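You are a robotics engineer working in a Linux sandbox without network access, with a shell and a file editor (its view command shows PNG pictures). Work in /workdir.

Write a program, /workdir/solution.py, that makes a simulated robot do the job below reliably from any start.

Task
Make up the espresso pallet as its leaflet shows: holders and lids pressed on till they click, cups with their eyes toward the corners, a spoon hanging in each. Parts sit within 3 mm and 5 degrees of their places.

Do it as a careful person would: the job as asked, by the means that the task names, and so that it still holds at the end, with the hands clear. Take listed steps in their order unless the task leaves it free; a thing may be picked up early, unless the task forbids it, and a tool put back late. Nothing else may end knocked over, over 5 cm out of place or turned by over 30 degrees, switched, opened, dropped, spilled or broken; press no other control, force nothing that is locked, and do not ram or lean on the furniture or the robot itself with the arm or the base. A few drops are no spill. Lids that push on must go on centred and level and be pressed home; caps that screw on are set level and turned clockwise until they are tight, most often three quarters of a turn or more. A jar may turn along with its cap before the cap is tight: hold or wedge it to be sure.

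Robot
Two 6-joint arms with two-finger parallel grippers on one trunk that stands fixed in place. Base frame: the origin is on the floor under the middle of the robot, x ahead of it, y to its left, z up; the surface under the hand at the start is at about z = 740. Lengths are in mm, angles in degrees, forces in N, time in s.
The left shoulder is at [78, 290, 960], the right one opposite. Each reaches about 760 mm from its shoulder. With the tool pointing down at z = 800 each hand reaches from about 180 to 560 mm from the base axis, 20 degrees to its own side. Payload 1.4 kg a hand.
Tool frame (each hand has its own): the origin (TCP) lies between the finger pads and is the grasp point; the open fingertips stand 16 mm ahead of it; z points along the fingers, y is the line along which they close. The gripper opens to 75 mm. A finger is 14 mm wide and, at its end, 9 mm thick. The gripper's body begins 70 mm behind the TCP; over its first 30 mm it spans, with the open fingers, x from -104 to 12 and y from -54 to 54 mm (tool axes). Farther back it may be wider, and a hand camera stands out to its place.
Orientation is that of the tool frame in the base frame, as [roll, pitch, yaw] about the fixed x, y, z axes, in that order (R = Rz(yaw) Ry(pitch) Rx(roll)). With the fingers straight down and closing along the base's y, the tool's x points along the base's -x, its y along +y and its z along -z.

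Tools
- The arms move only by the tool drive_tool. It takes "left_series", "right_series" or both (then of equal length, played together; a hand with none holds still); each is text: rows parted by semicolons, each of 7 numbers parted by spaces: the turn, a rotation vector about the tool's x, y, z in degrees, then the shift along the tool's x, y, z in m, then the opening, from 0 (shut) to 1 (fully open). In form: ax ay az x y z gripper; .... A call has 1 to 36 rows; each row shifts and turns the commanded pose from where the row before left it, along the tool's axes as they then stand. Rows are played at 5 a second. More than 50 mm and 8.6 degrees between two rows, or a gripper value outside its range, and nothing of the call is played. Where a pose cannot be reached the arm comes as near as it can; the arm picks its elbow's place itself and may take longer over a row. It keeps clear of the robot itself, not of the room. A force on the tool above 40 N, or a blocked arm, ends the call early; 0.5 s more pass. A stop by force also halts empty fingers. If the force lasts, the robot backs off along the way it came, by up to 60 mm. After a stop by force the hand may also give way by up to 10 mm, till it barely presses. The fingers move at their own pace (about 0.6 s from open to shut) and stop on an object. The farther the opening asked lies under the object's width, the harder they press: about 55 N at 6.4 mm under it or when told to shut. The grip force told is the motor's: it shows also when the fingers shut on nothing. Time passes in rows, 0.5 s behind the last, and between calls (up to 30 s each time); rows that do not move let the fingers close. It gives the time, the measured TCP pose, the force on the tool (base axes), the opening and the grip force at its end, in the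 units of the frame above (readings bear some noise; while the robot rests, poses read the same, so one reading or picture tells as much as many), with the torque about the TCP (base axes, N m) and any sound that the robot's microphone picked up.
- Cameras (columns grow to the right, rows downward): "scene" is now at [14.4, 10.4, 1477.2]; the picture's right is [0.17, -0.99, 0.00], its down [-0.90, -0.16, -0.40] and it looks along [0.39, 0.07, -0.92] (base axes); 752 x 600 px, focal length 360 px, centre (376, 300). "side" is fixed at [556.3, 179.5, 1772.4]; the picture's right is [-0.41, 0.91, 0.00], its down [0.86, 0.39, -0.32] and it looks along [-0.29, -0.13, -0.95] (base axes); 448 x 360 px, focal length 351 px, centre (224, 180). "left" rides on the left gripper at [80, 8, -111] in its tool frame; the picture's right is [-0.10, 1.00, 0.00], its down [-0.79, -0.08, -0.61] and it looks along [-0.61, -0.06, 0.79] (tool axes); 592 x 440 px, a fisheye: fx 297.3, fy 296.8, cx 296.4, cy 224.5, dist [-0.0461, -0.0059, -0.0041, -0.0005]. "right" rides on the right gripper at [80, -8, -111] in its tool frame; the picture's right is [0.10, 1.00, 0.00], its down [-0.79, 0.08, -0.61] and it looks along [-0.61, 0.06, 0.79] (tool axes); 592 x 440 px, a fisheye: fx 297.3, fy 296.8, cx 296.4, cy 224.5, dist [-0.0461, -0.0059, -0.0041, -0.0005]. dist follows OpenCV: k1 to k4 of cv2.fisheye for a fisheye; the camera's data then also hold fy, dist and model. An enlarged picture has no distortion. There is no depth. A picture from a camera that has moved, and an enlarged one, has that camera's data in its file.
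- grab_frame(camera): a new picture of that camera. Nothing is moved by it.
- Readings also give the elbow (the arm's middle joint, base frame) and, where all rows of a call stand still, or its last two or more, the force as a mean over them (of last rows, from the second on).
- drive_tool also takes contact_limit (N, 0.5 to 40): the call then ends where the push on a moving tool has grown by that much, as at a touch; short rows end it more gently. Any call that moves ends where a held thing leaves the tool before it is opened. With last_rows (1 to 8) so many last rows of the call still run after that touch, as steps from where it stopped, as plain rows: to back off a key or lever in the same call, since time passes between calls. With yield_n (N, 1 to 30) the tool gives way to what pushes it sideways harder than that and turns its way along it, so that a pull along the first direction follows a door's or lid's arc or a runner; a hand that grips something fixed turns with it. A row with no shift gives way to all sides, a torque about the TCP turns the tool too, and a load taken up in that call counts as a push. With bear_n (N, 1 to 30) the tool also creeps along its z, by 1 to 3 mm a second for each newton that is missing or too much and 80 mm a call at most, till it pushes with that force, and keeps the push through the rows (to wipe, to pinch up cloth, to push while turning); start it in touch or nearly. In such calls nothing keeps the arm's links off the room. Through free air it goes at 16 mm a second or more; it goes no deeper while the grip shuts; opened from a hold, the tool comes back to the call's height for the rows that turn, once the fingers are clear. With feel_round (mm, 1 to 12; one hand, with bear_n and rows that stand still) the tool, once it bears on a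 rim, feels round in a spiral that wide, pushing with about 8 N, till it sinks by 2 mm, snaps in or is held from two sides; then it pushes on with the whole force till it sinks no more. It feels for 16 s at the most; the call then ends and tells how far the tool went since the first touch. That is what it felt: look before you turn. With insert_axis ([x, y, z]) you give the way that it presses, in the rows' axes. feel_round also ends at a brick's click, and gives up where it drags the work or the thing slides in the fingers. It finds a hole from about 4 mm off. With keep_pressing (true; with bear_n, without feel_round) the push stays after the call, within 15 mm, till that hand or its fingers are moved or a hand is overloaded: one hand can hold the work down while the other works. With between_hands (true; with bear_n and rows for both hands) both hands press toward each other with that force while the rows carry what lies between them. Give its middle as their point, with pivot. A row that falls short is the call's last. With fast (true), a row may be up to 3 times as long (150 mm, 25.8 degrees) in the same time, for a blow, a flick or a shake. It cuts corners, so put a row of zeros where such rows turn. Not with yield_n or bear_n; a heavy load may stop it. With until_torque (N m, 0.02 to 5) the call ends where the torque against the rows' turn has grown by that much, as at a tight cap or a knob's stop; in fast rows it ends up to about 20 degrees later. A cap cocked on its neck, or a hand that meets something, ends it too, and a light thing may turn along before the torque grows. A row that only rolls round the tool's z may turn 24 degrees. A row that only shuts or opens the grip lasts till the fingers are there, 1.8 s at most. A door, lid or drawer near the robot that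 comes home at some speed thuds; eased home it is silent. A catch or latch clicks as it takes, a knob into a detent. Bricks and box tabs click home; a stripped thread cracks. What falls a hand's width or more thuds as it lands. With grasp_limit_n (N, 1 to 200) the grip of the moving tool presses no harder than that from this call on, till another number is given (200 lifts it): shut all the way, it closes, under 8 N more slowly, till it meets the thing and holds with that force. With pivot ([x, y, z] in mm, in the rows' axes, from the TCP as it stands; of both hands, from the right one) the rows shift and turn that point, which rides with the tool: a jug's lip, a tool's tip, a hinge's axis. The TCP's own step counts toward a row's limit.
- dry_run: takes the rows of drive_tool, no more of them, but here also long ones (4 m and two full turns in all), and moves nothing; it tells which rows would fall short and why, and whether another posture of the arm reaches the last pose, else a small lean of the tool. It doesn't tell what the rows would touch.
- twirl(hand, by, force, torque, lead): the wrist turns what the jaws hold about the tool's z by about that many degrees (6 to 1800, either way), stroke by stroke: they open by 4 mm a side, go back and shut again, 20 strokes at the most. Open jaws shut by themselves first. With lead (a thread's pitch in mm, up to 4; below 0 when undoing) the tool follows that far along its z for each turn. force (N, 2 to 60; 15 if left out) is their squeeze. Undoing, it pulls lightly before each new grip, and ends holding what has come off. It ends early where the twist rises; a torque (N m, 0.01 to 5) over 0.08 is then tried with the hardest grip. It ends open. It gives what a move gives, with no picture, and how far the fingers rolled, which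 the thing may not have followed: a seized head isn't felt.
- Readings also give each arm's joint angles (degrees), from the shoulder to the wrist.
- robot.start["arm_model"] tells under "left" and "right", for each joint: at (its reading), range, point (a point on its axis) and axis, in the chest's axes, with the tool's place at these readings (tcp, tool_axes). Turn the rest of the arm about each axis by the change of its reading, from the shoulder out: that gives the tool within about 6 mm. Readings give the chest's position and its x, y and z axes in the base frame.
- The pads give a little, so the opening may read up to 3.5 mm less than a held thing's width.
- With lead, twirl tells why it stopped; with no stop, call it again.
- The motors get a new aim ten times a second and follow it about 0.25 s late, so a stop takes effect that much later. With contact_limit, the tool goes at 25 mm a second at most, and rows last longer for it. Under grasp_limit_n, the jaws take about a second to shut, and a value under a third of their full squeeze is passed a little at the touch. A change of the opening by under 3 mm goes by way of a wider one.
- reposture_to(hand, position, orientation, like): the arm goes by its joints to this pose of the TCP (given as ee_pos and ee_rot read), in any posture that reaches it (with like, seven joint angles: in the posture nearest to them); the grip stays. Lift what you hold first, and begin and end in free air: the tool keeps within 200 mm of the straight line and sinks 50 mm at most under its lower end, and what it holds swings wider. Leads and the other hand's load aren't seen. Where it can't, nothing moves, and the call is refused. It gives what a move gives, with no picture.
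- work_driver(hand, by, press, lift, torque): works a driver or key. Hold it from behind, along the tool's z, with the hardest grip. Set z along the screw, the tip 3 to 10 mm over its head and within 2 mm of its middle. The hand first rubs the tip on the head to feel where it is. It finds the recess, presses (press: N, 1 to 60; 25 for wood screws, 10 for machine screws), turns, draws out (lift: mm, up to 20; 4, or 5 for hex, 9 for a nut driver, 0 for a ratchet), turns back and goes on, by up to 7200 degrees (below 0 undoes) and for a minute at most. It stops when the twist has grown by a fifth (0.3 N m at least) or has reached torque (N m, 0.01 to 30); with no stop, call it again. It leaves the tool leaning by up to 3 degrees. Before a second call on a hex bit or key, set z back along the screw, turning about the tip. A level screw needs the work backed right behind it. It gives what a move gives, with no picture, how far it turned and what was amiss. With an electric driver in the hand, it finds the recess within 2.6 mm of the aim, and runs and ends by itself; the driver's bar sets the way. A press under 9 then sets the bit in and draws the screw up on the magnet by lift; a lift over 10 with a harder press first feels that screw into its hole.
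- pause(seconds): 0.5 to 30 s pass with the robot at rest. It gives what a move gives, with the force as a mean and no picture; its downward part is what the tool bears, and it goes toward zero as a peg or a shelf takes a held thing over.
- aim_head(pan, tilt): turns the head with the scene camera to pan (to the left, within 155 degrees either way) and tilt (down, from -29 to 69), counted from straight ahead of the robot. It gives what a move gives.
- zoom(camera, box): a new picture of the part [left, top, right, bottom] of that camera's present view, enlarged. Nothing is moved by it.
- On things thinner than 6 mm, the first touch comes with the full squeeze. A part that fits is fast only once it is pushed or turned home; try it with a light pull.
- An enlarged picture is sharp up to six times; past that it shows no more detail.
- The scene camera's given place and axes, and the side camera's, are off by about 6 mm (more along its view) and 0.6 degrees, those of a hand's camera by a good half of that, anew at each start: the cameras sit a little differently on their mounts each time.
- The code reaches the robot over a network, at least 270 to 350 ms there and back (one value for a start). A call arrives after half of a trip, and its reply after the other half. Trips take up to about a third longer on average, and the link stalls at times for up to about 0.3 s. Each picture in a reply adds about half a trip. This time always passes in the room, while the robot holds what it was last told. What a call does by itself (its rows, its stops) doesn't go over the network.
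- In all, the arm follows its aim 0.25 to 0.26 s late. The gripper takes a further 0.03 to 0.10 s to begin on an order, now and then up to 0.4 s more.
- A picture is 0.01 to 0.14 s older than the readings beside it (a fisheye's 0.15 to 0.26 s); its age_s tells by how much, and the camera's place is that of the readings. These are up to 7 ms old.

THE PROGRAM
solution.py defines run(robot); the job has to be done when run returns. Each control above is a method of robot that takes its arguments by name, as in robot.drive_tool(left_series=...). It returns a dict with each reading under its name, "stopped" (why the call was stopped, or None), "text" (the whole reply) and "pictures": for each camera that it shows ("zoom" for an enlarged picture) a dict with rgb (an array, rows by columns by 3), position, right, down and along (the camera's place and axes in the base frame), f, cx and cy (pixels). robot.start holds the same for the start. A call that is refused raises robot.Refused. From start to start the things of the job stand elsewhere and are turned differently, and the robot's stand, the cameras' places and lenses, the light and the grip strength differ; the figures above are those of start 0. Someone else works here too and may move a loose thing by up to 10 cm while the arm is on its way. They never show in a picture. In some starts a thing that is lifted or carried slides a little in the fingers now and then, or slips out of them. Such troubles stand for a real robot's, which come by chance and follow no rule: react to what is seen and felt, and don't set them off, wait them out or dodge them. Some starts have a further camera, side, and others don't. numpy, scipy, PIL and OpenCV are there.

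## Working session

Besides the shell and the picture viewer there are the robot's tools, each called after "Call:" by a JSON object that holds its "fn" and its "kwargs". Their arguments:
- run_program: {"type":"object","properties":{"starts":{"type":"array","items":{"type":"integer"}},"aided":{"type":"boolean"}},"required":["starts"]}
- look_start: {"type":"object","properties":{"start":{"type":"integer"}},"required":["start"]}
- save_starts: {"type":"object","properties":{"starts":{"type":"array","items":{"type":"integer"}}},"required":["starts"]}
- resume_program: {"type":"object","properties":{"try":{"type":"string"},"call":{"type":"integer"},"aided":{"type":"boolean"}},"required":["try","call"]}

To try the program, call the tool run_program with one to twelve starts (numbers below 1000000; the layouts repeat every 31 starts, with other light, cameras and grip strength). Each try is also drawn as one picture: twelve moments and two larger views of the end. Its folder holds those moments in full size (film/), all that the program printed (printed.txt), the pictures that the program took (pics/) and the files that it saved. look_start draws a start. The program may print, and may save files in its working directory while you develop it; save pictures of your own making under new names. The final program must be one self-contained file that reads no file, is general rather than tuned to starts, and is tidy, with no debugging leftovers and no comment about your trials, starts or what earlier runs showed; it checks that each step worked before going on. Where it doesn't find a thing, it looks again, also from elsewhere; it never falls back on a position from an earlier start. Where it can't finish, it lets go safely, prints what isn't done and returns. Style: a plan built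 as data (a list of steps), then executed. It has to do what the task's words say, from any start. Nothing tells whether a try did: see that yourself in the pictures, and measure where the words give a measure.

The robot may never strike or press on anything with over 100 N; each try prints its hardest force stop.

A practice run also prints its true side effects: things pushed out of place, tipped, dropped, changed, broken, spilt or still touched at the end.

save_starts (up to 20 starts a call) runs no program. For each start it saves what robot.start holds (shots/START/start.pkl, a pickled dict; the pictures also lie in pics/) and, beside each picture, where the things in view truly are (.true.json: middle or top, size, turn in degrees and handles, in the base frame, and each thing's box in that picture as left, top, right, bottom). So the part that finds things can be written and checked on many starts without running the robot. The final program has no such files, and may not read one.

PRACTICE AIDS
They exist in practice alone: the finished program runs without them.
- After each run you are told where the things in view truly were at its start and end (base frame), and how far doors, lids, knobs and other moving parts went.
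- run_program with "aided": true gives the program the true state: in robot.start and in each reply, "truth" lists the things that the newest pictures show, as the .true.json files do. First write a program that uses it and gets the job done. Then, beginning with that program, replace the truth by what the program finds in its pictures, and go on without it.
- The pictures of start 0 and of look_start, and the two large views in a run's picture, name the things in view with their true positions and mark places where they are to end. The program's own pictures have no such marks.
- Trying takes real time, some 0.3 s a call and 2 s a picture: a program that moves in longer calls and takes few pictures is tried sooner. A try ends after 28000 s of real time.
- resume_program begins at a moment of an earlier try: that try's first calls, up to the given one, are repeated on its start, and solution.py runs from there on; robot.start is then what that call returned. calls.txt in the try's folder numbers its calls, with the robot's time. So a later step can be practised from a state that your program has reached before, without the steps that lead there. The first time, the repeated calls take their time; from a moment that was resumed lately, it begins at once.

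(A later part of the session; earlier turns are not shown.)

```bash
cd /workdir && cat src/f_bench.py src/g_plan.py
```

```text
# ---------------------------------------------------------------- what is on the bench

def set_down(pose, height, eye=None):
    """The pose, brought to that height: along the line of sight from `eye`, or straight."""
    way = np.array([0, 0, 1.0]) if eye is None else pose[:3, 3] - eye
    return shift(*way * (height - pose[2, 3]) / way[2]) @ pose


class Bench:
    """All that is known of the things on the bench."""

    def __init__(self, robot):
        self.head = Head(robot)
        self.things = [Part(kind) for kind in (PLATE, HOLDER, CUP, LID, LEAFLET, RACK)
                       for _ in range(kind.count)]
        self.plate, rack = self.things[0], self.things[-1]
        self.things += [Part(SPOON, slot, rack) for slot in RACK_SLOTS]
        self.board = BOARD
        self.table = None           # planes round the space that is known to be over the table

    @property
    def parts(self):
        """The things whose places are known."""
        return [part for part in self.things if not part.root.lost]

    @property
    def loose(self):
        return [part for part in self.parts if part.base is None and part.kind is not LEAFLET]

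    def all_of(self, kind):
        return [part for part in self.parts if part.kind is kind]

    def obstacles(self, *but):
        return self.board + bulk_of(part for part in self.things if part not in but)

    def group_of(self, part):
        """The part and all that it carries."""
        return [part] + [member for other in self.things if other.base is part
                         for member in self.group_of(other)]

    def model_of(self, part, pieces):
        """The pieces of that name (see Kind) of the part and of all that it carries."""
        return [piece for member in self.group_of(part)
                for piece in moved(getattr(member.kind, pieces), inv(part.pose) @ member.pose)]

    def level(self):
        """Stands the things on the table again: a tilt or height seen last was the arm's own."""
        for part in self.loose:
            part.pose = levelled(part.pose, part.kind.foot)

    def free_spots(self, part, step):
        """Places within the arms' reach where a lost part could stand."""
        kind = part.kind
        spots = grid(900, step) + [0, 0, kind.foot]
        spots = spots[spots[:, 0] > BOARD_EDGE[0]]
        if kind.count == 1 and part.offset is not SAME:
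            spots = spots[norm(spots[:, :2] - part.pose[:2, 3], axis=1) < 150]
        if kind is PLATE:
            return spots[norm(spots[:, :2], axis=1) < 620]
        spots = spots[norm(spots[:, :2] - self.plate.pose[:2, 3], axis=1) < 560]
        return spots[gaps(spots + [0, 0, 5], bulk_of(self.parts)) > 12]

    def search(self, viewer, hiders=()):
        """Looks for all that is lost, with the head's camera or a hand's."""
        for kind in (PLATE, HOLDER, CUP, LID, LEAFLET, RACK):
            wanted = [part for part in self.things if part.kind is kind and part.lost]
            if wanted and (kind is PLATE or not self.plate.lost):
                self.search_for(wanted, viewer, list(hiders))

    def search_for(self, wanted, viewer, hiders):
        """Looks for lost parts of one kind, and takes in what bears a close look."""
        kind = wanted[0].kind
        step, half = max(3.5, kind.radius / 24), min(kind.period / 2, 90)
        spots = self.free_spots(wanted[0], step)
        picture = viewer.look(spots[::50]) if kind in (PLATE, RACK) else viewer.look()
        yaws = [0] if kind.marks else yaw_of(wanted[0].pose) + np.arange(-half, half, 6.0)
        for guess in candidates(picture, self.model_of(wanted[0], 'rough'), yaws, spots, step):
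            if not wanted or (kind is LEAFLET and not self.faces_plate(guess)):
                continue
            close = viewer.look(apply(guess, [0, 0, kind.middle]), kind.radius + 15)
            fit = fit_standing(close, kind, self.model_of(wanted[0], 'body'), guess, 2.5 * step,
                               self.board + bulk_of(self.parts) + hiders)
            if fit.score > 0.45 and fit.matched > 35 and apart(fit.pose, guess) < 6 * step:
                eye = close.pose[:3, 3]
                if kind is PLATE and viewer is self.head and self.table is None:
                    self.head.error = raised(self.head.error, kind.foot - fit.pose[2, 3])
                    eye = None
                wanted.pop().rest(set_down(fit.pose, kind.foot, eye), None)

    def faces_plate(self, leaflet):
        x, y, _ = apply(inv(leaflet), self.plate.pose[:3, 3])
        inside = gaps(np.array([part.middle for part in self.parts]), moved(LEAFLET.bulk, leaflet)) < 0
        return x < -100 and abs(y) < 250 and not inside.any()

    def learn_table(self):
        """The table is taken to go as far as the things stand."""
        feet = [part.pose[:3, 3] for part in self.loose] + list(apply(self.plate.pose, PLATE.skin))
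        self.table = ConvexHull(np.vstack([box((x,), (y,), (0, 1000)) for x, y, _ in feet])).equations

    def call_roll(self, viewer, hiders):
        """Marks as lost what should be in view but is not there. Returns whether all was there."""
        picture, before = viewer.look(), len(self.parts)
        for part in self.loose:
            model, hiding = self.model_of(part, 'body'), hiders + self.obstacles(*self.group_of(part))
            whole = len(picture.outline(model, part.pose)[0])
            if (not picture.shows(picture.project(part.middle), 40)
                    or norm(part.middle - picture.pose[:3, 3]) > (1000 if viewer is self.head else 420)
                    or len(picture.outline(model, part.pose, hiding)[0]) < max(30, 0.6 * whole)):
                continue
            part.lost = not (self.shows(picture, part, model, hiding) or self.shows(
                viewer.look(part.middle, part.kind.radius + 30), part, model, hiding))
        return len(self.parts) == before

    @staticmethod
    def shows(picture, part, model, hiders):
        fit = locate(picture, model, part.pose, shift(*part.middle), 16, (5, 5, 5, 1, 1, 1), hiders)
        return fit.score > 0.5


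# ---------------------------------------------------------------- grasps and ways

HOVER = 36.0                        # the hand looks from this far over a grasp
PITCHES = (0, 8, -8, 16, -16, 24, -24, 31, 38, 45, 49, 53)
LOOKOUT = shift(x=-15, z=-115)      # the tool, from the middle of a thing that it looks over
LIFTS = {HOLDER: 30.0, CUP: 42.0, LID: 32.0, SPOON: 82.0}       # to come clear of a seat
DROPS = (0, 8, 15, 22, 29)          # a spoon may be let go this far over its seat
SAFE = 20.0                         # kept from all things on the way


@functools.cache
def grasp_of(kind, heading, pitch):
    """The tool in the part's frame, with the part's axis between the fingertips."""
    across = 1 + 8 * math.sin(math.radians(pitch))
    if kind is SPOON:
        return hand_pose((0, 0, 0), heading, pitch) @ shift(z=-TIP - kind.tips)
    return hand_pose((0, 0, kind.tips), heading, pitch) @ shift(x=-across, z=-TIP)


def headings_of(kind):
    if kind is SPOON:
        return (0, 180)
    return [h for h in range(0, 360, 15) if kind is not CUP or abs(wrap(h, 180)) <= 45]


def opening_for(kind):
    return min(FULL_OPENING, kind.width + (9 if kind is SPOON else 18))


def loose_opening(kind):
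    return kind.width + (6 if kind is SPOON else 10)


def nearby(solids, pose):
    return [(solid, at) for solid, at in solids
            if norm(apply(at, solid.middle)[:2] - pose[:2, 3]) < solid.radius + 260]


@dataclass
class Move:
    """One arm takes a part with this grasp, and sets it at `offset` on `base`."""
    arm: Arm
    part: Part
    heading: float
    pitch: float
    base: Part
    offset: np.ndarray
    drop: float = 0.0               # how far over its seat it is let go
    cost: float = 0.0

    @property
    def grasp(self):
        return grasp_of(self.part.kind, self.heading, self.pitch)

    @property
    def goal(self):
        return self.offset if self.base is None else self.base.pose @ self.offset

    def tools(self):
        """Where the tool is to take the part, and where it is to leave it."""
        return self.part.pose @ self.grasp, raised(self.goal, self.drop) @ self.grasp


class Planner:
    """Chooses arms, grasps and ways that keep clear of the bench's things."""

    def __init__(self, bench, arms):
        self.bench, self.arms = bench, arms
        self.shunned = []           # (arm, tool pose, cost) where something did not work

    def strain(self, arm, tool, lift):
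        """How awkward it is to hold the tool there and to lift it; inf where it cannot."""
        room = arm.room(tool)
        if room > 4:
            room = min(room, arm.room(raised(tool, lift)) + 2)
        body = arm.body_room(tool) if room > 4 else -np.inf
        if body < -8:
            return np.inf
        return 20 / room + max(0, 20 - body) / 8 + sum(
            cost for other, pose, cost in self.shunned if other is arm and norm(to_twist(inv(pose) @ tool)) < 12)

    def squeeze(self, kind, tool, opening, solids):
        """How tight it is for the hand there; inf where it would touch something."""
        skin = hand_skin(opening)
        points, near = apply(raised(tool, 0 if kind is SPOON else 5), skin), skin[:, 2] > -25
        gap = gaps(points, solids, 20.0)
        least = min(gap[near].min() + (2 if kind is SPOON else 0), gap[~near].min() - 5,
                    points[~near, 2].min() - TABLE - 5)
        return 8 / least if least > 2.5 else np.inf

    def grasps(self, kind, start, solids):
        """The ways to take a part that stands at `start`: (cost, arm, heading, pitch), best first."""
        found = []
        solids = nearby(solids, start) + moved(kind.bulk[1:] if kind is CUP else [], start)
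        for arm, heading, pitch in itertools.product(self.arms, headings_of(kind), PITCHES):
            tool = start @ grasp_of(kind, heading, pitch)
            cost = self.strain(arm, tool, max(HOVER, LIFTS[kind]))
            if cost < np.inf:
                cost += self.squeeze(kind, tool, opening_for(kind), solids) + abs(pitch - 4) / 14
                cost += 3 * (kind is CUP and abs(wrap(heading)) < 90)
            if cost < np.inf:
                found.append((cost, arm, heading, pitch))
        return sorted(found, key=lambda item: item[0])

    def best_move(self, part, grasps, base, offset, solids, limit=np.inf):
        """The best move of a part to a place with one of the grasps, or None."""
        kind, best = part.kind, None
        goal = offset if base is None else base.pose @ offset
        solids = nearby(solids, goal)
        for (first, arm, heading, pitch), angle in itertools.product(grasps, range(0, 360, kind.period)):
            if first + 1 >= limit:
                break
            tool = goal @ turn(2, angle) @ grasp_of(kind, heading, pitch)
            hidden = kind is SPOON and (heading + angle) % 360 == 0 and base in self.bench.all_of(CUP)
            cost = first + hidden + self.strain(arm, tool, LIFTS[kind])
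            if cost + 0.5 < limit:
                tight, drop = min((self.squeeze(kind, raised(tool, drop), loose_opening(kind), solids)
                                   + drop / 12, drop) for drop in (DROPS if kind is SPOON else (0,)))
                if cost + tight < limit:
                    limit = cost + tight
                    best = Move(arm, part, heading, pitch, base, offset @ turn(2, angle), drop, limit)
        return best

    def clearings(self, part):
        """Free places on the table, within easy reach."""
        bench = self.bench
        spots = grid(700, 25) + [0, 0, TABLE]
        spots = spots[(spots @ bench.table[:, :3].T + bench.table[:, 3]).max(1) < 0]
        room = gaps(spots + [0, 0, 12], bench.obstacles(part), 85.0)
        reach = np.hypot(spots[:, 0] - SHOULDER[0], abs(spots[:, 1]) - SHOULDER[1])
        awkward = abs(reach - 370) / 4 + abs(spots[:, 1]) / 20 - room
        chosen = []
        for i in np.argsort(awkward):
            if room[i] > part.kind.radius + 14 and spots[i, 0] > 260 and len(chosen) < 6 \
                    and all(norm(spots[i] - other) > 60 for other in chosen):
                chosen.append(spots[i])
        return chosen

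    def rests(self, part):
        """Places where the part may be set down on its way: (base, offset)."""
        if part.kind is SPOON:
            slots = [(cup, EYE @ shift(z=HANG)) for cup in self.bench.all_of(CUP)]
            slots = [(rack, slot) for rack in self.bench.all_of(RACK) for slot in RACK_SLOTS] + slots
            return [(base, slot) for base, slot in slots
                    if all(apart(base.pose @ slot, spoon.pose) > 15 for spoon in self.bench.all_of(SPOON))]
        return [(None, standing(*spot, yaw)) for spot in self.clearings(part)
                for yaw in np.arange(0, part.kind.period, 30)]

    def hardship(self, parts, goal, solids):
        """How hard it would be to bring the parts straight to the goal, all told."""
        moves = [self.best_move(part, self.grasps(part.kind, part.pose, solids), None, goal, solids)
                 for part in parts]
        return sum(move.cost if move else 100 for move in moves)

    def next_move(self, parts, base, offset):
        """The move that brings one of the parts to the place, or else nearer to it."""
        best, least, grasps = None, np.inf, {}
        for part in parts:
            solids = self.bench.obstacles(part)
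            grasps[part] = self.grasps(part.kind, part.pose, solids)
            best = self.best_move(part, grasps[part], base, offset, solids, least) or best
            least = best.cost if best else least
        if least < 11:
            return best
        part = min(parts, key=lambda p: grasps[p][0][0] if grasps[p] else np.inf)
        solids = self.bench.obstacles(part)
        for rest in self.rests(part):
            move = self.best_move(part, grasps[part], *rest, solids, least - 6)
            onward = move and self.best_move(part, self.grasps(part.kind, move.goal, solids), base, offset,
                                             solids, least - move.cost - 3)
            if onward:
                best, least = move, move.cost + onward.cost + 3
            if least < 13:
                break
        return best

    def lookout(self, arm, part, heading):
        """A pose high over the part, near that heading, that shows a cup's eye and how a spoon leans in it."""
        cup = next((p for p in (part, part.base) if p and p.kind is CUP), None)
        solids, skin = nearby(self.bench.obstacles(), part.pose), hand_skin(FULL_OPENING)
        views = []
        for swing, pitch in itertools.product(range(-180, 180, 30), (0, 12, 25, 40, 55)):
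            tool = hand_pose(part.middle, heading + swing, pitch) @ LOOKOUT
            tool = raised(tool, max(0, TABLE + 125 - tool[2, 3]))
            cost = self.strain(arm, tool, 0) + abs(swing) / 70 + abs(pitch - 25 * (part.kind is SPOON)) / 15
            if cup:
                behind = math.cos(math.radians(heading + swing - yaw_of(cup.pose)))
                cost += 6 * abs(behind + 0.2) if part.kind is SPOON else max(0, behind - 0.2) * (4 + pitch / 6)
            views.append((cost, tool))
        return next((tool for cost, tool in sorted(views, key=lambda view: view[0])
                     if cost < np.inf and gaps(apply(tool, skin), solids).min() > 12), None)

    def overlook(self, arm, point, heading, pitch=0.0):
        """A pose well over all things that the arm can reach, as near as may be to the one asked for."""
        solids, skin = self.bench.obstacles(), hand_skin(FULL_OPENING)
        for lean, swing in sorted(itertools.product((0, -10, 10, 20, 30), (0, -25, 25, -50, 50)), key=norm):
            tool = standing(*point[:2], TABLE, heading + swing) @ turn(1, -lean) \
                @ hand_pose((0, 0, point[2] - TABLE), 0, pitch)
            if self.strain(arm, tool, 0) < np.inf and gaps(apply(tool, skin), solids, 50.0).min() > 40:
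                return tool
        return None

    def way(self, arm, goal):
        """Poses that lead up, across and down to the goal."""
        start, load = arm.pose, arm.load
        skin = hand_skin(max(arm.opening, arm.width))
        if load:
            skin = np.vstack([skin, apply(load.offset, load.kind.skin)])
        solids = self.bench.obstacles(load)

        def gap(pose):
            points = apply(pose, skin)
            return min(gaps(points, solids).min(), points[:, 2].min() - TABLE, arm.body_room(pose) + 5)

        ways = []
        for height in min(start[2, 3], goal[2, 3]) + np.array([0, 25, 50, 80, 110, 150, 190]):
            for inward in (0, 1):
                tops = [raised(pose, max(0, height - pose[2, 3])) for pose in (start, goal)]
                across = arm.swing(*tops)
                if inward:
                    middle = hand_pose((330, np.mean([top[1, 3] for top in tops]), height), -20 * arm.side)
                    across = arm.swing(tops[0], middle) + arm.swing(middle, tops[1])
                least = min(gap(pose) for pose in across)
                up = [between(start, across[0], share) for share in (0.3, 0.6, 1)]
                down = [between(across[-1], goal, share) for share in (0.4, 0.7, 1)]
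                for end, poses in ((start, up), (goal, down)):
                    tightest = min(gap(pose) for pose in poses)
                    if tightest < min(gap(end), SAFE) - 4:
                        least = min(least, tightest)
                ways.append((least, up + across + across[-1:] + down))
                if least >= SAFE:
                    return ways[-1][1]
        least, poses = max(ways, key=lambda item: item[0])
        if least < 4:
            raise Trouble(f'no clear way for the {arm.name} arm')
        return poses
```

```bash
cd /workdir && cat src/h_work.py
```

```text
# ---------------------------------------------------------------- seeing from close by

class Eyes:
    """Finds parts, standing or held, with a hand's camera."""

    def __init__(self, bench):
        self.bench = bench

    def take_bearings(self, arm, picture):
        """Finds where the camera is among the things, and so how far the arm's readings are off."""
        eye = picture.pose[:3, 3]
        near = [part for part in self.bench.parts if part.kind in (PLATE, HOLDER, CUP, LID)
                and norm(part.middle - eye) < 420]
        if not near:
            return
        frame = shift(*picture.on_level(picture.centre - [0, 120], TABLE))
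        model = [piece for part in near for piece in moved(part.kind.body, inv(frame) @ part.pose)]
        hiders = arm.hiders() + self.bench.board
        pose = best_shift(picture, model, turns_of(frame, (0, -3, 3, -6, 6)),
                          48 if len(arm.views) < 2 else 24, hiders)
        for reach in (14, 6):
            fit = picture.fit(model, pose, (15, 15, 15, 4, 4, 4), hiders, reach)
            pose = fit.pose
        if fit.score > 0.5 and fit.matched > 100:
            arm.calibrate(frame @ inv(pose) @ picture.pose)

    def sight(self, arm, part, reach, focus=None, afresh=False):
        """Finds a part anew, and before it what it stands on. Returns whether it was seen.

        With `afresh` it is not taken for granted that the part sits as it should.
        """
        kind, focus = part.kind, part.middle if focus is None else focus
        if part.base is None:
            size, tilt = (80, 1.5) if kind in (PLATE, RACK) else (kind.radius + reach + 4, 0.7)
            turns = turns_of(SAME, (0, -3.5, 3.5) if kind is RACK and reach > 10 else (0,))
            part.lost = not self.refit(arm, part, arm.look(focus, size), shift(*focus), reach,
                                       (5, 5, 5, tilt, tilt, 2), afresh, turns)
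            if part.lost:
                raise Trouble(f'the {kind.name} is not where it was')
            return True
        self.sight(arm, part.base, reach, focus)
        picture, give = arm.look(part.middle, kind.radius + 8), 2.0 if afresh else 0.2
        if kind is not SPOON:
            return self.refit(arm, part, picture, shift(*part.middle), 4, (2, 2, give, give, give, 2), afresh)
        if afresh:
            part.offset = part.seat
        mouth = part.pose @ shift(z=-HANG)
        if afresh:
            return self.refit(arm, part, picture, mouth, 5, (1, 1, 2, 1.5, 2, 2), True, leans((0, -4, 4, -8, 8)))
        return self.refit(arm, part, picture, mouth, 1, (0.4, 0.7, 0.6, 0.7, 0.3, 1), False)

    def refit(self, arm, part, picture, frame, reach, doubt, afresh, variants=(SAME,)):
        """Fits the part, with all that it carries, to the picture. Returns whether it is there."""
        kind, bench = part.kind, self.bench
        hiders = arm.hiders() + bench.obstacles(*bench.group_of(part))
        doubt = (*doubt[:5], 0.01) if kind.marks else doubt
        fit = locate(picture, bench.model_of(part, 'body'), part.pose, frame, reach, doubt, hiders, variants)
        if fit.score < 0.5 or fit.matched < 20:
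            return False
        pose = self.turned(picture, kind, fit.pose, arm.hiders() + bench.obstacles(part), afresh)
        part.pose = picture.fit(bench.model_of(part, 'whole'), pose, np.minimum(doubt, 2), hiders, 1.5,
                                frame).pose
        return True

    @staticmethod
    def turned(picture, kind, pose, hiders, afresh):
        """The pose, turned as the part's marks show, if they do."""
        for span in (12, kind.period / 2)[:1 + afresh] if kind.marks else ():
            found = fit_turn(picture, kind, pose, span, hiders)
            if found is not None:
                return found
        return pose

    def stays(self, arm, part, focus):
        """Whether the part still stands where it did."""
        hiders = arm.hiders() + self.bench.obstacles(*self.bench.group_of(part))
        return self.bench.shows(arm.look(focus, 80), part, self.bench.model_of(part, 'body'), hiders)

    def sight_load(self, arm, give=0.3):
        """Finds how the part lies in the fingers; `give` is how far off that may be, if it has not slid."""
        part, kind = arm.load, arm.load.kind
        if not arm.holds():
            raise Trouble(f'the {kind.name} has left the fingers')
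        picture = arm.look(part.middle, kind.radius + 12)
        hiders = arm.hiders() + self.bench.obstacles(part)
        frame = standing(*apply(arm.pose, [0, 0, 10]), arm.heading)
        steady, free = give * np.array([1, 0.5, 1, 0.4, 1, 0.01]), (4, 1, 4, 2, 5, 0.01)
        fit = picture.fit(kind.body, part.pose, steady, hiders, 2.5, frame)
        other = fit if fit.score > 0.95 else locate(picture, kind.body, part.pose, frame, 10, free, hiders,
                                                    leans(range(-25, 26, 5)))
        slid = other.score > fit.score + 0.05 and other.matched > fit.matched
        fit = other if slid else fit
        if fit.score < 0.45 or fit.matched < 20:
            raise Trouble(f'the {kind.name} does not lie in the fingers as it should')
        pose = self.turned(picture, kind, fit.pose, hiders, slid and kind is not CUP)
        part.pose = picture.fit(kind.whole, pose, np.minimum(free if slid else steady, 2), hiders, 1.5,
                                frame).pose


# ---------------------------------------------------------------- picking up and setting down

CLEAR = {HOLDER: 9.0, CUP: 24.0, LID: 15.0, SPOON: 60.0}        # just over its seat's highest point
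THREADED = 46.0                     # a spoon this far over its seat has its tip in the slot
NUDGES = ((0, 0), (0, 0), (-1.7, 0), (1.7, 0), (-3.2, 0), (3.2, 0))
TOUCH, PRESS = 7.0, 28.0            # N: for a touch, and the most for a snap


class Hands:
    """Moves the arms, and the parts with them."""

    def __init__(self, robot, bench):
        self.bench, self.eyes = bench, Eyes(bench)
        self.arms = [Arm(robot, name) for name in SIDES]
        self.planner = Planner(bench, self.arms)
        self.way_back = None        # the move that returns the held part to where it was

    def park(self, arm):
        aside = hand_pose((260, 470 * arm.side, 1000), 20 * arm.side)
        if apart(arm.pose, aside) > 40:
            arm.follow(self.planner.way(arm, aside))

    def travel(self, arm, goal):
        for other in self.arms:
            if other is not arm:
                self.park(other)
        arm.follow(self.planner.way(arm, goal))

    def limbs(self):
        return [piece for arm in self.arms for piece in arm.limbs()]

    def calibrate(self, arm):
        """Looks at the bench from several sides to learn how far the arm's readings are off."""
        bench = self.bench
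        middle = bench.plate.pose[:3, 3]
        own = np.mean([part.middle for part in bench.parts if part.kind in (HOLDER, CUP, LID)
                       and (part.middle[1] - middle[1]) * arm.side > 0] or [middle], 0)
        shifts = []
        for point, swing, pitch, height in ((middle, 0, 5, 930), (middle, 70, 5, 900), (own, 60, 10, 920),
                                            (own, 0, 30, 930), (own, -65, 0, 900), (middle, -70, -5, 900)):
            heading = bearing(point - SHOULDER * [1, arm.side, 1]) + swing
            point = np.r_[np.clip(point[0], 320, 460), point[1], height]
            view = self.planner.overlook(arm, point, heading, pitch)
            if view is None:
                continue
            self.travel(arm, view)
            picture = arm.look()
            found, score = arm.find_fingers(picture)
            if score > 0.5:
                shifts.append(found)
                arm.mount_shift = np.median(shifts, 0)
            picture.pose = arm.pose @ arm.mount(arm.errors)
            self.eyes.take_bearings(arm, picture)
        if len(arm.views) < 3:
            raise Trouble(f'the {arm.name} camera does not show the bench as it should')

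    def pick(self, move):
        arm, part, kind, base = move.arm, move.part, move.part.kind, move.part.base
        arm.opening = opening_for(kind)
        self.travel(arm, raised(part.pose @ move.grasp, HOVER))
        for reach, height, within in ((12, 12, 2), (4, 0, 1.3)):
            if not self.eyes.sight(arm, part, reach) and height:
                raise Trouble(f'the {kind.name} is not to be seen')
            tool = part.pose @ move.grasp
            arm.settle(raised(tool, arm.pose[2, 3] - tool[2, 3]), 2.5, tries=1)
            arm.settle(raised(tool, height), within)
        self.way_back = replace(move, base=base, offset=part.seat if base else part.offset, drop=0)
        arm.set_opening(0)
        if not -5 < arm.width - kind.width < 3:
            raise Trouble(f'the fingers missed the {kind.name}')
        start, tool = part.pose, arm.pose
        part.rest(start, arm)
        part.offset = shift(y=-part.offset[1, 3]) @ part.offset
        arm.load, part.handled = part, True
        arm.step_to(shift(*start[:3, 2] * LIFTS[kind]) @ tool)
        if base and not self.eyes.stays(arm, base, start[:3, 3]):
            arm.drive([arm.aim_for(tool)], 5, contact_limit=20)
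            self.let_go(arm, start, base)
            raise Trouble(f'the {kind.name} does not come out of the {base.kind.name}')
        self.eyes.sight_load(arm, 1 if kind is SPOON else 3)

    def line_up(self, move, nudge):
        """Brings the held part just over its place, by sight."""
        arm, part, kind = move.arm, move.part, move.part.kind
        foot = shift(z=-SPOON_TIP) if kind is SPOON else SAME
        for look in range(4):
            if not self.eyes.sight(arm, move.base, 4 if look else 14, move.goal[:3, 3]):
                raise Trouble(f'the {move.base.kind.name} is not as it was')
            self.eyes.sight_load(arm)
            self.check_room(move)
            over = move.goal @ shift(*nudge, CLEAR[kind])
            miss = to_twist(inv(over @ foot) @ part.pose @ foot)
            tool = over @ inv(part.offset)
            if miss[2] > 3:
                arm.settle(raised(tool, miss[2]), 2.5, tries=1)
            arm.step_to(raised(tool, 2 * (miss[2] > 8)))
            if norm(miss[:2]) < 1.6 and abs(miss[2]) < 4.5 and norm(miss[3:]) < 1.3:
                return

    def check_room(self, move):
        """Makes sure that the hand can still go down with the part, as that now lies in it."""
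        arm, part = move.arm, move.part
        tool = raised(move.goal, move.drop) @ inv(part.offset)
        points = apply(tool, hand_skin(loose_opening(part.kind)))
        if arm.room(tool) < 0.5 or gaps(points, nearby(self.bench.obstacles(part), tool)).min() < -1.5:
            raise Trouble(f'the hand has no room with the {part.kind.name} lying so in it')

    def lower(self, move, end, step=2.0, force=TOUCH):
        """Lowers the part step by step till it bears, snaps or is `end` over its place. Returns its height.

        Only the upward force counts: that along a stretched arm is mostly the joints' friction.
        """
        arm, part = move.arm, move.part
        for _ in range(30):
            height = part.pose[2, 3] - move.goal[2, 3]
            if not arm.holds():
                raise Trouble(f'the {part.kind.name} has left the fingers')
            if 'snap' in arm.heard or height < end + 0.7 or arm.push > (force if height < 8.5 else TOUCH):
                break
            arm.drive([raised(arm.aim, -min(step, height - end))], 4)
        if arm.push > TOUCH / 2:
            arm.drive([arm.aim_for(arm.pose)], 2)
        return height

    def touch_down(self, move, depth):
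        """Goes down in one run, to `depth` under the part's place at the most, till something is felt."""
        arm = move.arm
        arm.drive([raised(arm.aim, move.goal[2, 3] - depth - move.part.pose[2, 3])], 3, contact_limit=TOUCH)

    def thread(self, move):
        """Feels a spoon's tip into its slot, looks whether it went in, and lowers it on."""
        arm, part, base = move.arm, move.part, move.base
        if self.lower(move, THREADED, 1.6) > THREADED + 2.5:
            return False
        before = base.offset
        seen = self.eyes.sight(arm, base, 4, move.goal[:3, 3])
        if not seen or (base.kind is CUP and apart(before, base.offset) > 2.5):
            base.offset = before
            return False
        self.eyes.sight_load(arm)
        x, y, _ = apply(inv(move.goal) @ part.pose, [0, 0, -SPOON_TIP])
        return abs(x) < 5 and abs(y) < 5.5 and self.lower(move, move.drop + 1, 8) < max(move.drop + 4, 20)

    def seat(self, move):
        """Takes the part down into its place. Returns whether it went home."""
        arm, kind = move.arm, move.part.kind
        arm.heard = ''
        if kind is SPOON:
            return self.thread(move)
        self.touch_down(move, 5)
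        if kind is CUP:
            return self.lower(move, 1) < 5
        self.lower(move, -5, force=PRESS)
        return 'snap' in arm.heard

    def set_down(self, move):
        arm, part, kind = move.arm, move.part, move.part.kind
        self.travel(arm, raised(move.goal, LIFTS[kind]) @ inv(part.offset))
        if move.base is None:
            self.eyes.sight_load(arm)
            arm.settle(raised(move.goal, 20) @ inv(part.offset), 2)
            arm.heard = ''
            self.touch_down(move, 15)
            self.lower(move, -15)
            return self.let_go(arm, levelled(part.pose, TABLE), None)
        for nudge in NUDGES if kind is SPOON else [(0, 0)] * 3:
            self.line_up(move, nudge)
            if self.seat(move):
                self.let_go(arm, move.goal, move.base)
                part.seat, part.fast = move.offset, arm.heard.rfind('snap') > arm.heard.rfind('pop')
                return None
            arm.lift(move.goal[2, 3] + CLEAR[kind] + 3 - part.pose[2, 3])
        raise Trouble(f'the {kind.name} does not go home')

    def let_go(self, arm, pose, base):
        part, arm.load = arm.load, None
        arm.set_opening(loose_opening(part.kind))
        part.rest(pose, base)
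        arm.lift(HOVER)

    def lay_down(self, arm):
        """Leaves whatever the hand holds on a free place of the table, however it lies in the fingers."""
        part = arm.load
        lowest = apply(arm.pose, np.r_[hand_skin(arm.width), apply(part.offset, part.kind.skin)])[:, 2].min()
        tools = [shift(*spot - [*part.middle[:2], lowest - 30]) @ arm.pose for spot in self.planner.clearings(part)]
        self.travel(arm, max(tools, key=arm.room, default=arm.pose))
        arm.drive([raised(arm.aim, -50)], 3, contact_limit=7)
        self.let_go(arm, levelled(part.pose, TABLE), None)
        part.lost = True

    def empty(self, arm):
        """Gets the hand free and clear, whatever it was about."""
        arm.wait()
        part = arm.load
        if arm.holds():
            try:
                self.set_down(self.way_back)
            except Trouble:
                arm.wait()
        if arm.holds():
            self.lay_down(arm)
        elif arm.load:
            arm.load = None
            part.rest(levelled(part.pose, TABLE), None)
            part.lost = True
        if arm.opening == 0:
            arm.set_opening(min(FULL_OPENING, arm.width + 10))
        self.park(arm)
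```

```bash
cd /workdir && cat src/i_run.py; cat dev/hooks.py; cat dev/exp_spoon.py; cat dev/t_plan.py dev/t_eye.py; cat /tmp/ed.py; cat dev/sm.sh dev/show.py
```

```text
# ---------------------------------------------------------------- the job

SEATS = {HOLDER: turn(2, 45), CUP: shift(z=HOLDER_FLOOR),       # in a corner's frame
         LID: shift(z=LID_SEAT), SPOON: EYE @ shift(z=HANG)}    # in the cup's
LIMITS = {HOLDER: (3, 3, 5, 5), CUP: (3, 2.5, 2.5, 3.5), LID: (3, 3, 5, 5),
          SPOON: (4.5, 4, 30, 12)}                              # aside, up, turned, tilted
TRIES = 9


@dataclass
class Step:
    """See to it that this corner of the plate has its part of this kind, sitting as it should."""
    kind: Kind
    corner: np.ndarray              # at the stud, x toward the corner; in the plate's frame
    where: str
    fault: str = 'is not in place'

    def __str__(self):
        return f'the {self.kind.name} at the {self.where} corner'


def make_plan(bench, planner):
    """The leaflet's steps, corner by corner, and a last check of each corner.

    The eye that is easiest to reach gets its spoon last, so that the others may pass through it.
    """
    plate = bench.plate.pose
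    corners = sorted((standing(i * STUD, j * STUD, 0, bearing([i, j])) for i, j in SIGNS),
                     key=lambda corner: (plate @ corner)[0, 3])
    names = ('first', 'second', 'third', 'fourth')
    plan = [Step(kind, corner, name) for kind in SEATS for corner, name in zip(corners, names)]
    built = bench.board + bulk_of(part for part in bench.parts if part.kind not in SEATS)
    for corner in corners:
        built += moved(CUP.bulk + moved(LID.bulk, SEATS[LID]), plate @ corner @ SEATS[CUP])
    spoons = sorted(plan[-4:], key=lambda step: -planner.hardship(
        bench.all_of(SPOON), plate @ step.corner @ SEATS[CUP] @ SEATS[SPOON], built))
    return plan[:-4] + spoons + spoons[::-1]


class Job:
    """Carries out the steps, and copes with what goes wrong in them."""

    def __init__(self, robot):
        self.bench = Bench(robot)
        self.hands = Hands(robot, self.bench)
        self.arms, self.eyes, self.planner = self.hands.arms, self.hands.eyes, self.hands.planner

    def prepare(self):
        """Finds the things, and learns how far the arms' readings are off."""
        bench = self.bench
        for arm in self.arms:
            self.hands.park(arm)
        bench.search(bench.head)
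        if bench.plate.lost:
            self.find_lost()
        for arm in self.arms:
            self.hands.calibrate(arm)
        bench.board = moved(BOARD, shift(*np.mean([arm.errors[6:9] for arm in self.arms], 0)))
        bench.learn_table()
        self.find_lost()

    def find_lost(self):
        """Looks for what is lost: with the head, and then with each hand from several places."""
        bench = self.bench
        for (x, y), arm in itertools.product(((0, 0), (330, 40), (330, 260), (470, 40), (450, 300), (260, 170)),
                                             self.arms):
            if any(part.lost for part in bench.things if part.kind is not LEAFLET):
                view = self.planner.overlook(arm, (x, y * arm.side, 960), 0) if x else None
                if view is not None:
                    self.hands.travel(arm, view)
                    bench.search(arm, arm.hiders())
                bench.search(bench.head, self.hands.limbs())
        if bench.plate.lost:
            raise Trouble('the plate is not to be seen')

    def recover(self):
        """Frees the hands, and finds what has fallen or been moved."""
        for arm in sorted(self.arms, key=lambda a: a.load is None):
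            self.hands.empty(arm)
        self.bench.level()
        self.bench.call_roll(self.bench.head, self.hands.limbs())
        self.find_lost()

    def part_at(self, kind, corner):
        plate = self.bench.plate
        return next((part for part in self.bench.all_of(kind)
                     if part.root is plate and apart(part.pose, plate.pose @ corner) < 50), None)

    def place_for(self, step):
        """What the step's part is to sit on, and where on that."""
        if step.kind in (HOLDER, CUP):
            return self.bench.plate, step.corner @ SEATS[step.kind]
        cup = self.part_at(CUP, step.corner)
        if cup is None:
            raise Trouble('its cup is not in place')
        return cup, SEATS[step.kind]

    def look_over(self, part, aside=0):
        """Brings the nearer hand that can go there high over the part. Returns its arm."""
        for arm in sorted(self.arms, key=lambda a: apart(a.pose, part.pose)):
            view = self.planner.lookout(arm, part, arm.heading + aside)
            if view is not None:
                self.hands.travel(arm, view)
                return arm
        raise Trouble(f'no hand can look over the {part.kind.name}')

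    def inspect(self, part, seat):
        """Looks at a part in its place. Returns what is wrong with it, or None."""
        kind = part.kind
        if not any(self.eyes.sight(self.look_over(part, aside), part, 14, afresh=True)
                   for aside in (0, 90, -90)) and not part.fast:
            part.rest(levelled(part.pose, TABLE), None)
            part.lost = True
            raise Trouble(f'the {kind.name} is not in its place')
        miss = inv(seat) @ part.offset
        misses = (norm(miss[:2, 3]), abs(miss[2, 3]), abs(wrap(yaw_of(miss), kind.period)), tilt_of(miss))
        if kind in (HOLDER, LID) and not part.fast:
            return 'has not clicked'
        fault = next((f'is {word} by {value:.1f} {measure}' for word, measure, value, limit in zip(
            ('aside', 'too high or low', 'turned', 'tilted'), ('mm', 'mm', 'degrees', 'degrees'),
            misses, LIMITS[kind]) if value > limit), None)
        if part.fast:
            part.offset = seat @ turn(2, yaw_of(miss))
        elif kind is CUP and not fault:
            part.offset = seat @ levelled(miss, 0)
        return fault

    def choose(self, parts, base, seat):
        """The best next move that the robot's own body is not in the way of."""
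        for _ in range(12):
            move = self.planner.next_move(parts, base, seat) if parts else None
            blocked = [(move.arm, tool, np.inf) for tool in (move.tools() if move else ())
                       if move.arm.body_room(tool) < 25 and not move.arm.reaches(tool)]
            if not blocked:
                return move
            self.planner.shunned += blocked
        return None

    def bring(self, step, wary):
        """Makes the next move toward the step's end. If `wary`, first checks that all is where it was."""
        bench, kind, (base, seat) = self.bench, step.kind, self.place_for(step)
        there = self.part_at(kind, step.corner)
        free = [part for part in bench.all_of(kind) if not part.wanted]
        move = self.choose([there] if there else free, base, seat)
        if move is None and kind is SPOON:
            move = self.choose(bench.all_of(kind), base, seat)
        if move is None:
            raise Trouble(f'no {kind.name} can be brought there')
        arm, part, tools = move.arm, move.part, move.tools()
        view = self.planner.lookout(arm, part, heading_of(tools[0]))
        try:
            if view is not None:
                arm.opening = opening_for(kind)
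                self.hands.travel(arm, view)
                if wary and not (bench.call_roll(arm, arm.hiders())
                                 and bench.call_roll(bench.head, self.hands.limbs())):
                    raise Trouble('something has been moved')
                before = part.pose
                self.eyes.sight(arm, part, 14, afresh=part.base is None or (kind is SPOON and part.handled))
                if abs(yaw_of(inv(before) @ part.pose)) > 8:
                    return
            part.wanted = False
            self.hands.pick(move)
            self.hands.set_down(move)
        except Trouble:
            self.planner.shunned.append((arm, tools[arm.load is not None], 2.5))
            raise

    def carry_out(self, step):
        troubles, troubled = [], False
        for attempt in range(TRIES):
            try:
                if troubled:
                    self.recover()
                troubled = False
                self.bench.level()
                part = self.part_at(step.kind, step.corner)
                step.fault = self.inspect(part, self.place_for(step)[1]) if part else 'is not in place'
                if part and (part.fast or not step.fault):
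                    part.wanted = True
                    return
                self.bench.level()
                self.bring(step, wary=attempt < 3)
            except Trouble as trouble:
                print(f'Trouble with {step}: {trouble}.')
                troubles.append(str(trouble))
                troubled = True
                if troubles[-3:] == troubles[-1:] * 3:
                    break
        raise Trouble(f'{step} could not be done')

    def finish(self):
        """Lets go of whatever is held, and takes the hands away."""
        for arm in sorted(self.arms, key=lambda a: a.load is None):
            try:
                self.hands.empty(arm)
            except Trouble as trouble:
                print(f'The {arm.name} arm could not be taken away: {trouble}.')


def run(robot):
    job, plan = Job(robot), []
    try:
        job.prepare()
        plan = make_plan(job.bench, job.planner)
        for step in plan:
            job.carry_out(step)
    except Trouble as trouble:
        print(f'Stopped: {trouble}.')
    job.finish()
    faults = dict.fromkeys(f'{step} {step.fault}' for step in plan if step.fault) if plan else ['all of it']
    print('Not done: ' + '; '.join(faults) + '.' if faults else 'The pallet is made up.')
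# ---- development hooks
import pickle,time,os,traceback,builtins
np.set_printoptions(precision=1,suppress=True,linewidth=250)
TMAX=2300; LOGF=open('log.txt','w'); CALL=[0]; LAST={}; TRUTH=[[]]
def log(*a): builtins.print(f"[{CALL[0]}]",*[re.sub(r'\[ +','[',re.sub(r' +',' ',str(x))) for x in a],file=LOGF,flush=True)
def print(*a): log('!!',*a); builtins.print(f'[{CALL[0]}]',*[str(x)[:170] for x in a])
class Spy:
    def __init__(s,r): s.r=r; s.start=r.start; s.Refused=r.Refused
    def __getattr__(s,n):
        f=getattr(s.r,n)
        def g(**k):
            if LAST.get('t',0)>TMAX or time.process_time()>900: raise RuntimeError('dev limit')
            r=f(**k); CALL[0]+=1
            if 't' in r: LAST.update(r)
            if 'truth' in r and r.get('pictures'): TRUTH[0]=r['truth']
            odd=[l[:130] for l in r['text'].split('\n') if not re.match(r'(t|left_\w+( \w+)?|right_\w+( \w+)?|chest \w+|head pan, tilt):|\w+ joints allow|stopped in',l)]
            opts={a:b for a,b in k.items() if 'series' not in a}
            h='left' if 'left_series' in k else 'right'
            if n=='drive_tool' and (odd or opts or r['stopped'] or abs(r[h+'_ft_force'][2])>6):
                log('  drive',opts or '','F',r[h+'_ft_force'],'z',r[h+'_ee_pos'][2],'w',r[h+'_grip_width'],re.sub(r'\(\w+ hand\): ','',(r['stopped'] or '')[11:160]).split('changed by as much')[0],odd or '')
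            elif 'heard' in r['text']: log('  heard',n,re.findall('heard.*',r['text']))
            if n=='dry_run': log('  dry',r['text'][:90])
            return r
        return g
FITS=[]
_fit=Picture.fit
def _f(s,model,guess,*a,**k):
    f=_fit(s,model,guess,*a,**k); FITS.append(f); return f
Picture.fit=_f
def rel(a,b):
    t=to_twist(b@inv(a)); t[:3]=b[:3,3]-a[:3,3]; return t
def wrap_method(cls,name,fmt,nf=3):
    f=getattr(cls,name)
    def g(s,*a,**k):
        n=len(FITS); pre=fmt(s,a,k,None,True); r='EXC'
        try: r=f(s,*a,**k)
        finally:
            t=fmt(s,a,k,r,pre)
            if t: log(name,t,' '.join(f'{x.score:.2f}/{x.matched}' for x in FITS[n:][-nf:]) if nf else '')
        return r
    setattr(cls,name,g)
SEEN=[]
def _snap(s,arm,name,pre,post):
    SEEN.append((CALL[0],arm.name,name,arm.pose,arm.width,arm.mount(arm.errors),pre,post.copy(),[(p.kind.name,p.pose.copy()) for p in s.bench.parts],TRUTH[0]))
def _sight(s,a,k,r,pre):
    if pre is True: return a[1].pose.copy()
    _snap(s,a[0],a[1].kind.name,pre,a[1].pose)
    return f'{a[1].kind.name} {r} {a[1].pose[:3,3]} y{yaw_of(a[1].pose):.1f} t{tilt_of(a[1].pose):.1f} d{rel(pre,a[1].pose)[[0,1,2,5]]}'
wrap_method(Eyes,'refit',_sight)
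def _load(s,a,k,r,pre):
    L=a[0].load
    if pre is True: return L.pose.copy(),L.offset.copy()
    _snap(s,a[0],'load '+L.kind.name,pre[0],L.pose)
    d=rel(pre[1],L.offset)
    return f'{L.kind.name} {r or ""} w{a[0].width} t{tilt_of(L.pose):.1f} d{d}'+(' SLID' if norm(d[:3])>2.5 or norm(d[3:])>3.5 else '')
wrap_method(Eyes,'sight_load',_load,4)
wrap_method(Hands,'calibrate',lambda s,a,k,r,pre: 0 if pre is True else f'{len(a[0].views)} e {a[0].errors} m {a[0].mount_shift}',0)
wrap_method(Arm,'settle',lambda s,a,k,r,pre: CALL[0] if pre is True else norm(rel(a[0],s.pose)[:3])>(a[1] if len(a)>1 else 1) and f'n{CALL[0]-pre} miss {rel(a[0],s.pose)}',0)
def _foot(m): return shift(z=-SPOON_TIP) if m.part.kind is SPOON else SAME
wrap_method(Hands,'lower',lambda s,a,k,r,pre: 0 if pre is True else f'{to_twist(inv(a[0].goal@_foot(a[0]))@a[0].part.pose@_foot(a[0]))}',0)
wrap_method(Hands,'seat',lambda s,a,k,r,pre: CALL[0] if pre is True else f'{a[0].part.kind.name} {r} n{CALL[0]-pre}',0)
wrap_method(Eyes,'stays',lambda s,a,k,r,pre: 0 if pre is True else f'{a[1].kind.name} {r}',1)
wrap_method(Hands,'line_up',lambda s,a,k,r,pre: CALL[0] if pre is True else f'n{CALL[0]-pre} {a[1]} {to_twist(inv(a[0].goal@_foot(a[0]))@a[0].part.pose@_foot(a[0]))}',0)
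wrap_method(Job,'choose',lambda s,a,k,r,pre: 0 if pre is True else (f'==== {r.arm.name} {r.part.kind.name} {r.part.pose[:2,3]} h{r.heading} p{r.pitch} -> {r.goal[:3,3]} base {r.base and r.base.kind.name} drop {r.drop} cost {r.cost:.1f} t{LAST.get("t")} cpu{time.process_time():.0f}' if r and r!='EXC' else '==== None'),0)
wrap_method(Bench,'call_roll',lambda s,a,k,r,pre: 0 if pre is True else r is not True and f'{type(a[0]).__name__} lost {[(p.kind.name,p.pose[:2,3].round()) for p in s.things if p.lost]}')
wrap_method(Bench,'search_for',lambda s,a,k,r,pre: list(a[0]) if pre is True else f'{type(a[1]).__name__} {pre[0].kind.name} {[(p.pose[:2,3].round(),round(yaw_of(p.pose))) if not p.lost else None for p in pre]}'.replace('array',''),0)
def _insp(s,a,k,r,pre):
    if pre is True: return 0
    p=a[0]; return f'>>>> {p.kind.name} {r} {to_twist(inv(a[1])@p.offset)} fast {p.fast} truth '+str([(t['centre'],t['yaw'],t['tilt']) for t in TRUTH[0] if t['name'].endswith(p.kind.name) and norm(np.array(t['centre'][:2])-p.pose[:2,3])<40])
wrap_method(Job,'inspect',_insp,0)
def dump(): pickle.dump(SEEN,open('seen.pkl','wb'))
KINDS={k.name:k for k in (HOLDER,CUP,LID,SPOON,RACK,PLATE,LEAFLET)}
class _P(pickle.Pickler):
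    def persistent_id(s,o):
        if isinstance(o,Kind): return ('kind',o.name)
        if isinstance(o,Spy): return ('robot',0)
        if isinstance(o,type) and globals().get(o.__name__) is o: return ('class',o.__name__)
def save(J):
    with open(f'ck{CALL[0]}.pkl','wb') as f:
        for x in [a.lens for a in J.arms]+[J.bench.head.lens]: x.image=x.image[:2,:2]; x.grains={}; x.blanked=False
        _P(f).dump(J)
def load(path,robot):
    class U(pickle.Unpickler):
        def persistent_load(s,p): return KINDS[p[1]] if p[0]=='kind' else robot if p[0]=='robot' else globals()[p[1]]
    CALL[0]=int(re.findall(r'ck(\d+)',path)[0])
    return U(open(path,'rb')).load()
_carry=Job.carry_out; _plan=make_plan; _run=run; _Job=Job; _finish=Job.finish
def _c(s,step):
    save(s); log('#### checkpoint',s.index,step); _carry(s,step); s.index+=1
Job.carry_out=_c
def make_plan(bench,planner):
    J=JOB[0]
    if not hasattr(J,'plan'): J.plan=_plan(bench,planner); J.index=0
    return J.plan[J.index:]
JOB=[]
def _fin(s):
    _finish(s); s.bench.head.look(s.bench.plate.middle+[0,0,50],130); log('END t',LAST.get('t'),'cpu',time.process_time())
Job.finish=_fin
def _init(s,robot,_i=Job.__init__):
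    JOB.append(s)
    if CK: s.__dict__.update(load(CK,robot).__dict__); s.prepare=None; del s.prepare; Job.prepare=lambda s:None
    else: _i(s,robot)
Job.__init__=_init
def run(robot):
    try: _run(Spy(robot))
    except Exception: print(traceback.format_exc()[-160:]); log(traceback.format_exc()[-900:])
    dump()
CK=os.path.exists('/workdir/dev/CK') and open('/workdir/dev/CK').read().strip()
import random
def tr(part):
    T=[t for t in TRUTH[0] if 'spoon' in t['name']]
    if not T: return 'none'
    t=min(T,key=lambda t:norm(np.array(t['centre'][:2])-part.pose[:2,3])); r=[q for q in TRUTH[0] if 'rack' in q['name']]
    return f"T{t['tilt']} y{wrap(t['yaw']-Y0[0],180):.0f} c{[int(v) for v in t['centre']]}" if Y0 else t['yaw']
Y0=[]
def exp_run(robot):
    J=Job(robot); J.prepare(); H,E,B,Pn=J.hands,J.eyes,J.bench,J.planner; rack=B.all_of(RACK)[0]
    B.call_roll(B.head,H.limbs()); J.find_lost()
    (cost,arm,heading,pitch),part=min(((g,s) for s in B.all_of(SPOON) for g in Pn.grasps(SPOON,s.pose,B.obstacles(s))[:1]),key=lambda x:x[0][0])
    move=Move(arm,part,heading,pitch,rack,part.seat); log('EXP',arm.name,heading,pitch)
    arm.opening=opening_for(SPOON); H.travel(arm,raised(part.pose@move.grasp,HOVER))
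    try: E.sight(arm,part,14)
    except Trouble:
        J.recover(); H.travel(arm,raised(part.pose@move.grasp,HOVER)); E.sight(arm,part,14)
    Y0.append(tr(part)); arm.settle(raised(part.pose@move.grasp,20),1); E.sight(arm,part,4)
    V=[('full',1),('relax',1),('guide',3),('guide',15),('relax',15),('press',-1.5),('relax',6),('relax',0)]
    rnd=random.Random(int(rack.pose[0,3])); seq=[]
    for k in range(6): rnd.shuffle(V); seq+=V
    for mode,h in seq:
        if LAST['t']>1080: break
        try:
            arm.settle(part.pose@move.grasp,1.3)
            arm.set_opening(0,grasp_limit_n=200)
            start,tool=part.pose,arm.pose; part.rest(start,arm); part.offset=shift(y=-part.offset[1,3])@part.offset; arm.load=part
            arm.step_to(shift(*start[:3,2]*(max(h,3)+4))@tool)
            E.sight_load(arm,1.5); arm.step_to(raised(move.goal,max(h,3)+3)@inv(part.offset))
            E.sight(arm,rack,3,move.goal[:3,3]); E.sight_load(arm,0.6); held=tr(part)
            if mode in('relax','press'): arm.set_opening(0,grasp_limit_n=2 if mode=='relax' else 1); arm.wait()
            w=arm.width
            arm.step_to(raised(move.goal,h)@inv(part.offset)); est=to_twist(inv(move.goal)@part.pose); F=arm.push
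            if mode=='guide': arm.set_opening(20.4); arm.wait(); w=arm.width
            arm.load=None; arm.set_opening(opening_for(SPOON)); part.rest(move.goal,rack)
            arm.lift(20-h); E.sight(arm,rack,3,move.goal[:3,3])
            E.refit(arm,part,arm.look(part.middle,51),part.pose@shift(z=-HANG),3,(1,1,1,5,5,4),True,[turn(0,a) for a in (0,-5,5)])
            log('RES',mode,h,'w',w,'F',F,'est',est,'held',held,'->',tr(part),'seen',to_twist(inv(move.goal@shift(z=-HANG))@part.pose@shift(z=-HANG)))
            if norm(to_twist(inv(move.goal)@part.pose)[:3])>5: part.rest(move.goal,rack)
        except Trouble as e:
            log('TROUBLE',e)
            if arm.holds(): arm.step_to(raised(move.goal,3)@inv(part.offset))
            arm.load=None; arm.set_opening(opening_for(SPOON)); part.rest(move.goal,rack); rack.lost=False; arm.lift(20)
_run=exp_run
exec(open('/workdir/dev/lib.py').read())
for n in map(int,sys.argv[1:]):
    F=Mosaic(n); J=Job(F); B=J.bench; Pn=J.planner; L=pickle.load(open(f'/workdir/mosaic/{n}.pkl','rb'))
    t=[t for t in truth(n) if 'plate' in t['name']][0]['centre']; d=shift(*(np.array(t[:2])-L[0][1][:2,3]))
    for nm,p in L:
        if nm!='spoon': next(q for q in B.things if q.lost and q.kind.name==nm).rest(d@p,None)
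    B.learn_table()
    for a in J.arms: a.read=hand_pose((260,470*a.side,1000),20*a.side); a.reaches=lambda t:True
    t0=time.process_time(); plan=make_plan(B,Pn); out=f'{n}'; last=None
    for st in plan[:16]:
        kind=st.kind
        if kind is not last: out+=f' {time.process_time()-t0:.0f}s\n  {kind.name}:'; t0=time.process_time(); last=kind
        for _ in range(3):
            base,off=J.place_for(st); m=J.choose([p for p in B.all_of(kind) if not p.wanted],base,off)
            if not m: out+=' NONE'; break
            a=m.arm; out+=f' {a.name[0]}{m.heading}/{m.pitch}'+(f'/{m.drop}' if m.drop else '')+f'({m.cost:.0f})'
            try:
                a.opening=a.width=opening_for(kind); T=raised(m.part.pose@m.grasp,HOVER); v=Pn.lookout(a,m.part,heading_of(T))
                if v is None: out+='!V'
                else: Pn.way(a,v); a.read=v
                Pn.way(a,T); a.read=raised(m.part.pose@m.grasp,LIFTS[kind]); m.part.rest(raised(m.part.pose,LIFTS[kind]),a); a.load=m.part; a.opening=a.width=kind.width
                T=raised(m.goal,LIFTS[kind])@m.grasp; Pn.way(a,T); a.read=T; J.hands.check_room(m)
            except Trouble as e: out+='!'+str(e)[:12]
            a.load=None; m.part.rest(m.goal,m.base)
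            v=Pn.lookout(a,m.part,a.heading)
            if v is None: out+='!v'
            if J.part_at(kind,st.corner): m.part.wanted=True; out+=';'; break
    print(out,f'{time.process_time()-t0:.0f}s')
exec(open('/workdir/dev/lib.py').read())
def setup(n):
    F=Mosaic(n); J=Job(F); B=J.bench; L=pickle.load(open(f'/workdir/mosaic/{n}.pkl','rb'))
    t=[t for t in truth(n) if 'plate' in t['name']][0]['centre']; d=shift(*(np.array(t[:2])-L[0][1][:2,3]))
    for nm,p in L:
        if nm!='spoon': next(q for q in B.things if q.lost and q.kind.name==nm).rest(d@p,None)
    B.learn_table()
    for a in J.arms: a.read=hand_pose((260,470*a.side,1000),20*a.side); a.reaches=lambda t:True
    return J,B,J.planner
if __name__=='__main__' and 't_eye' in sys.argv[0]:
  for n in map(int,sys.argv[1:]):
    J,B,Pn=setup(n); out=f'{n}'
    for (i,j),h,c,l in zip(SIGNS,B.all_of(HOLDER),B.all_of(CUP),B.all_of(LID)):
        k=standing(i*STUD,j*STUD,0,bearing([i,j]))
        for p,b,o in ((h,B.plate,k@SEATS[HOLDER]),(c,B.plate,k@SEATS[CUP]),(l,c,SEATS[LID])): p.base,p.offset,p.lost=b,o,False
    G={s:Pn.grasps(SPOON,s.pose,B.obstacles(s)) for s in B.all_of(SPOON)}
    for c in B.all_of(CUP):
        e=(c.pose@EYE)[:2,3]; out+=f'\n   eye {e.round()} y{yaw_of(c.pose):.0f}'
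        for s in B.all_of(SPOON):
            m=Pn.best_move(s,G[s],c,SEATS[SPOON],B.obstacles(s))
            out+=' | '+(f'{m.arm.name[0]} p{m.pitch} d{m.drop} h{wrap(heading_of(m.tools()[1])-yaw_of(c.pose)):.0f} c{m.cost:.1f}' if m else '-')
    print(out)
import re
def sub(f,a,b,n=1):
    p='/workdir/'+(f if '/' in f else 'src/'+f); s=open(p).read()
    assert s.count(a)>=1, (f,a[:60])
    assert n!=1 or s.count(a)==1,(f,'many',a[:60])
    open(p,'w').write(s.replace(a,b))
def cut(f,start,end,new):
    p='/workdir/'+(f if '/' in f else 'src/'+f); s=open(p).read()
    i=s.index(start); j=s.index(end,i+1) if end else len(s)
    open(p,'w').write(s[:i]+new+s[j:])
#!/bin/bash
# summary of runs
for d in "$@"; do echo "## $d"; grep -E '====|>>>>|!!|SLID|END|seat .*False|stays .*False' /workdir/runs/$d/log.txt | sed -E 's/choose ====/==/; s/inspect >>>>/>>/; s/ base [a-z]+//; s/ cpu[0-9]+//; s/ fast (True|False)//; s/Trouble with the//' | grep -vE '>> (holder|lid) None|== .*(holder|cup|lid) .*cost [2-5]\.' | cut -c1-175; done
exec(open('/workdir/dev/ov.py').read())
mont([overlay(sys.argv[1],int(c)) for c in sys.argv[2:]],'/tmp/m.png',3,0.85,sys.argv[2:])
```

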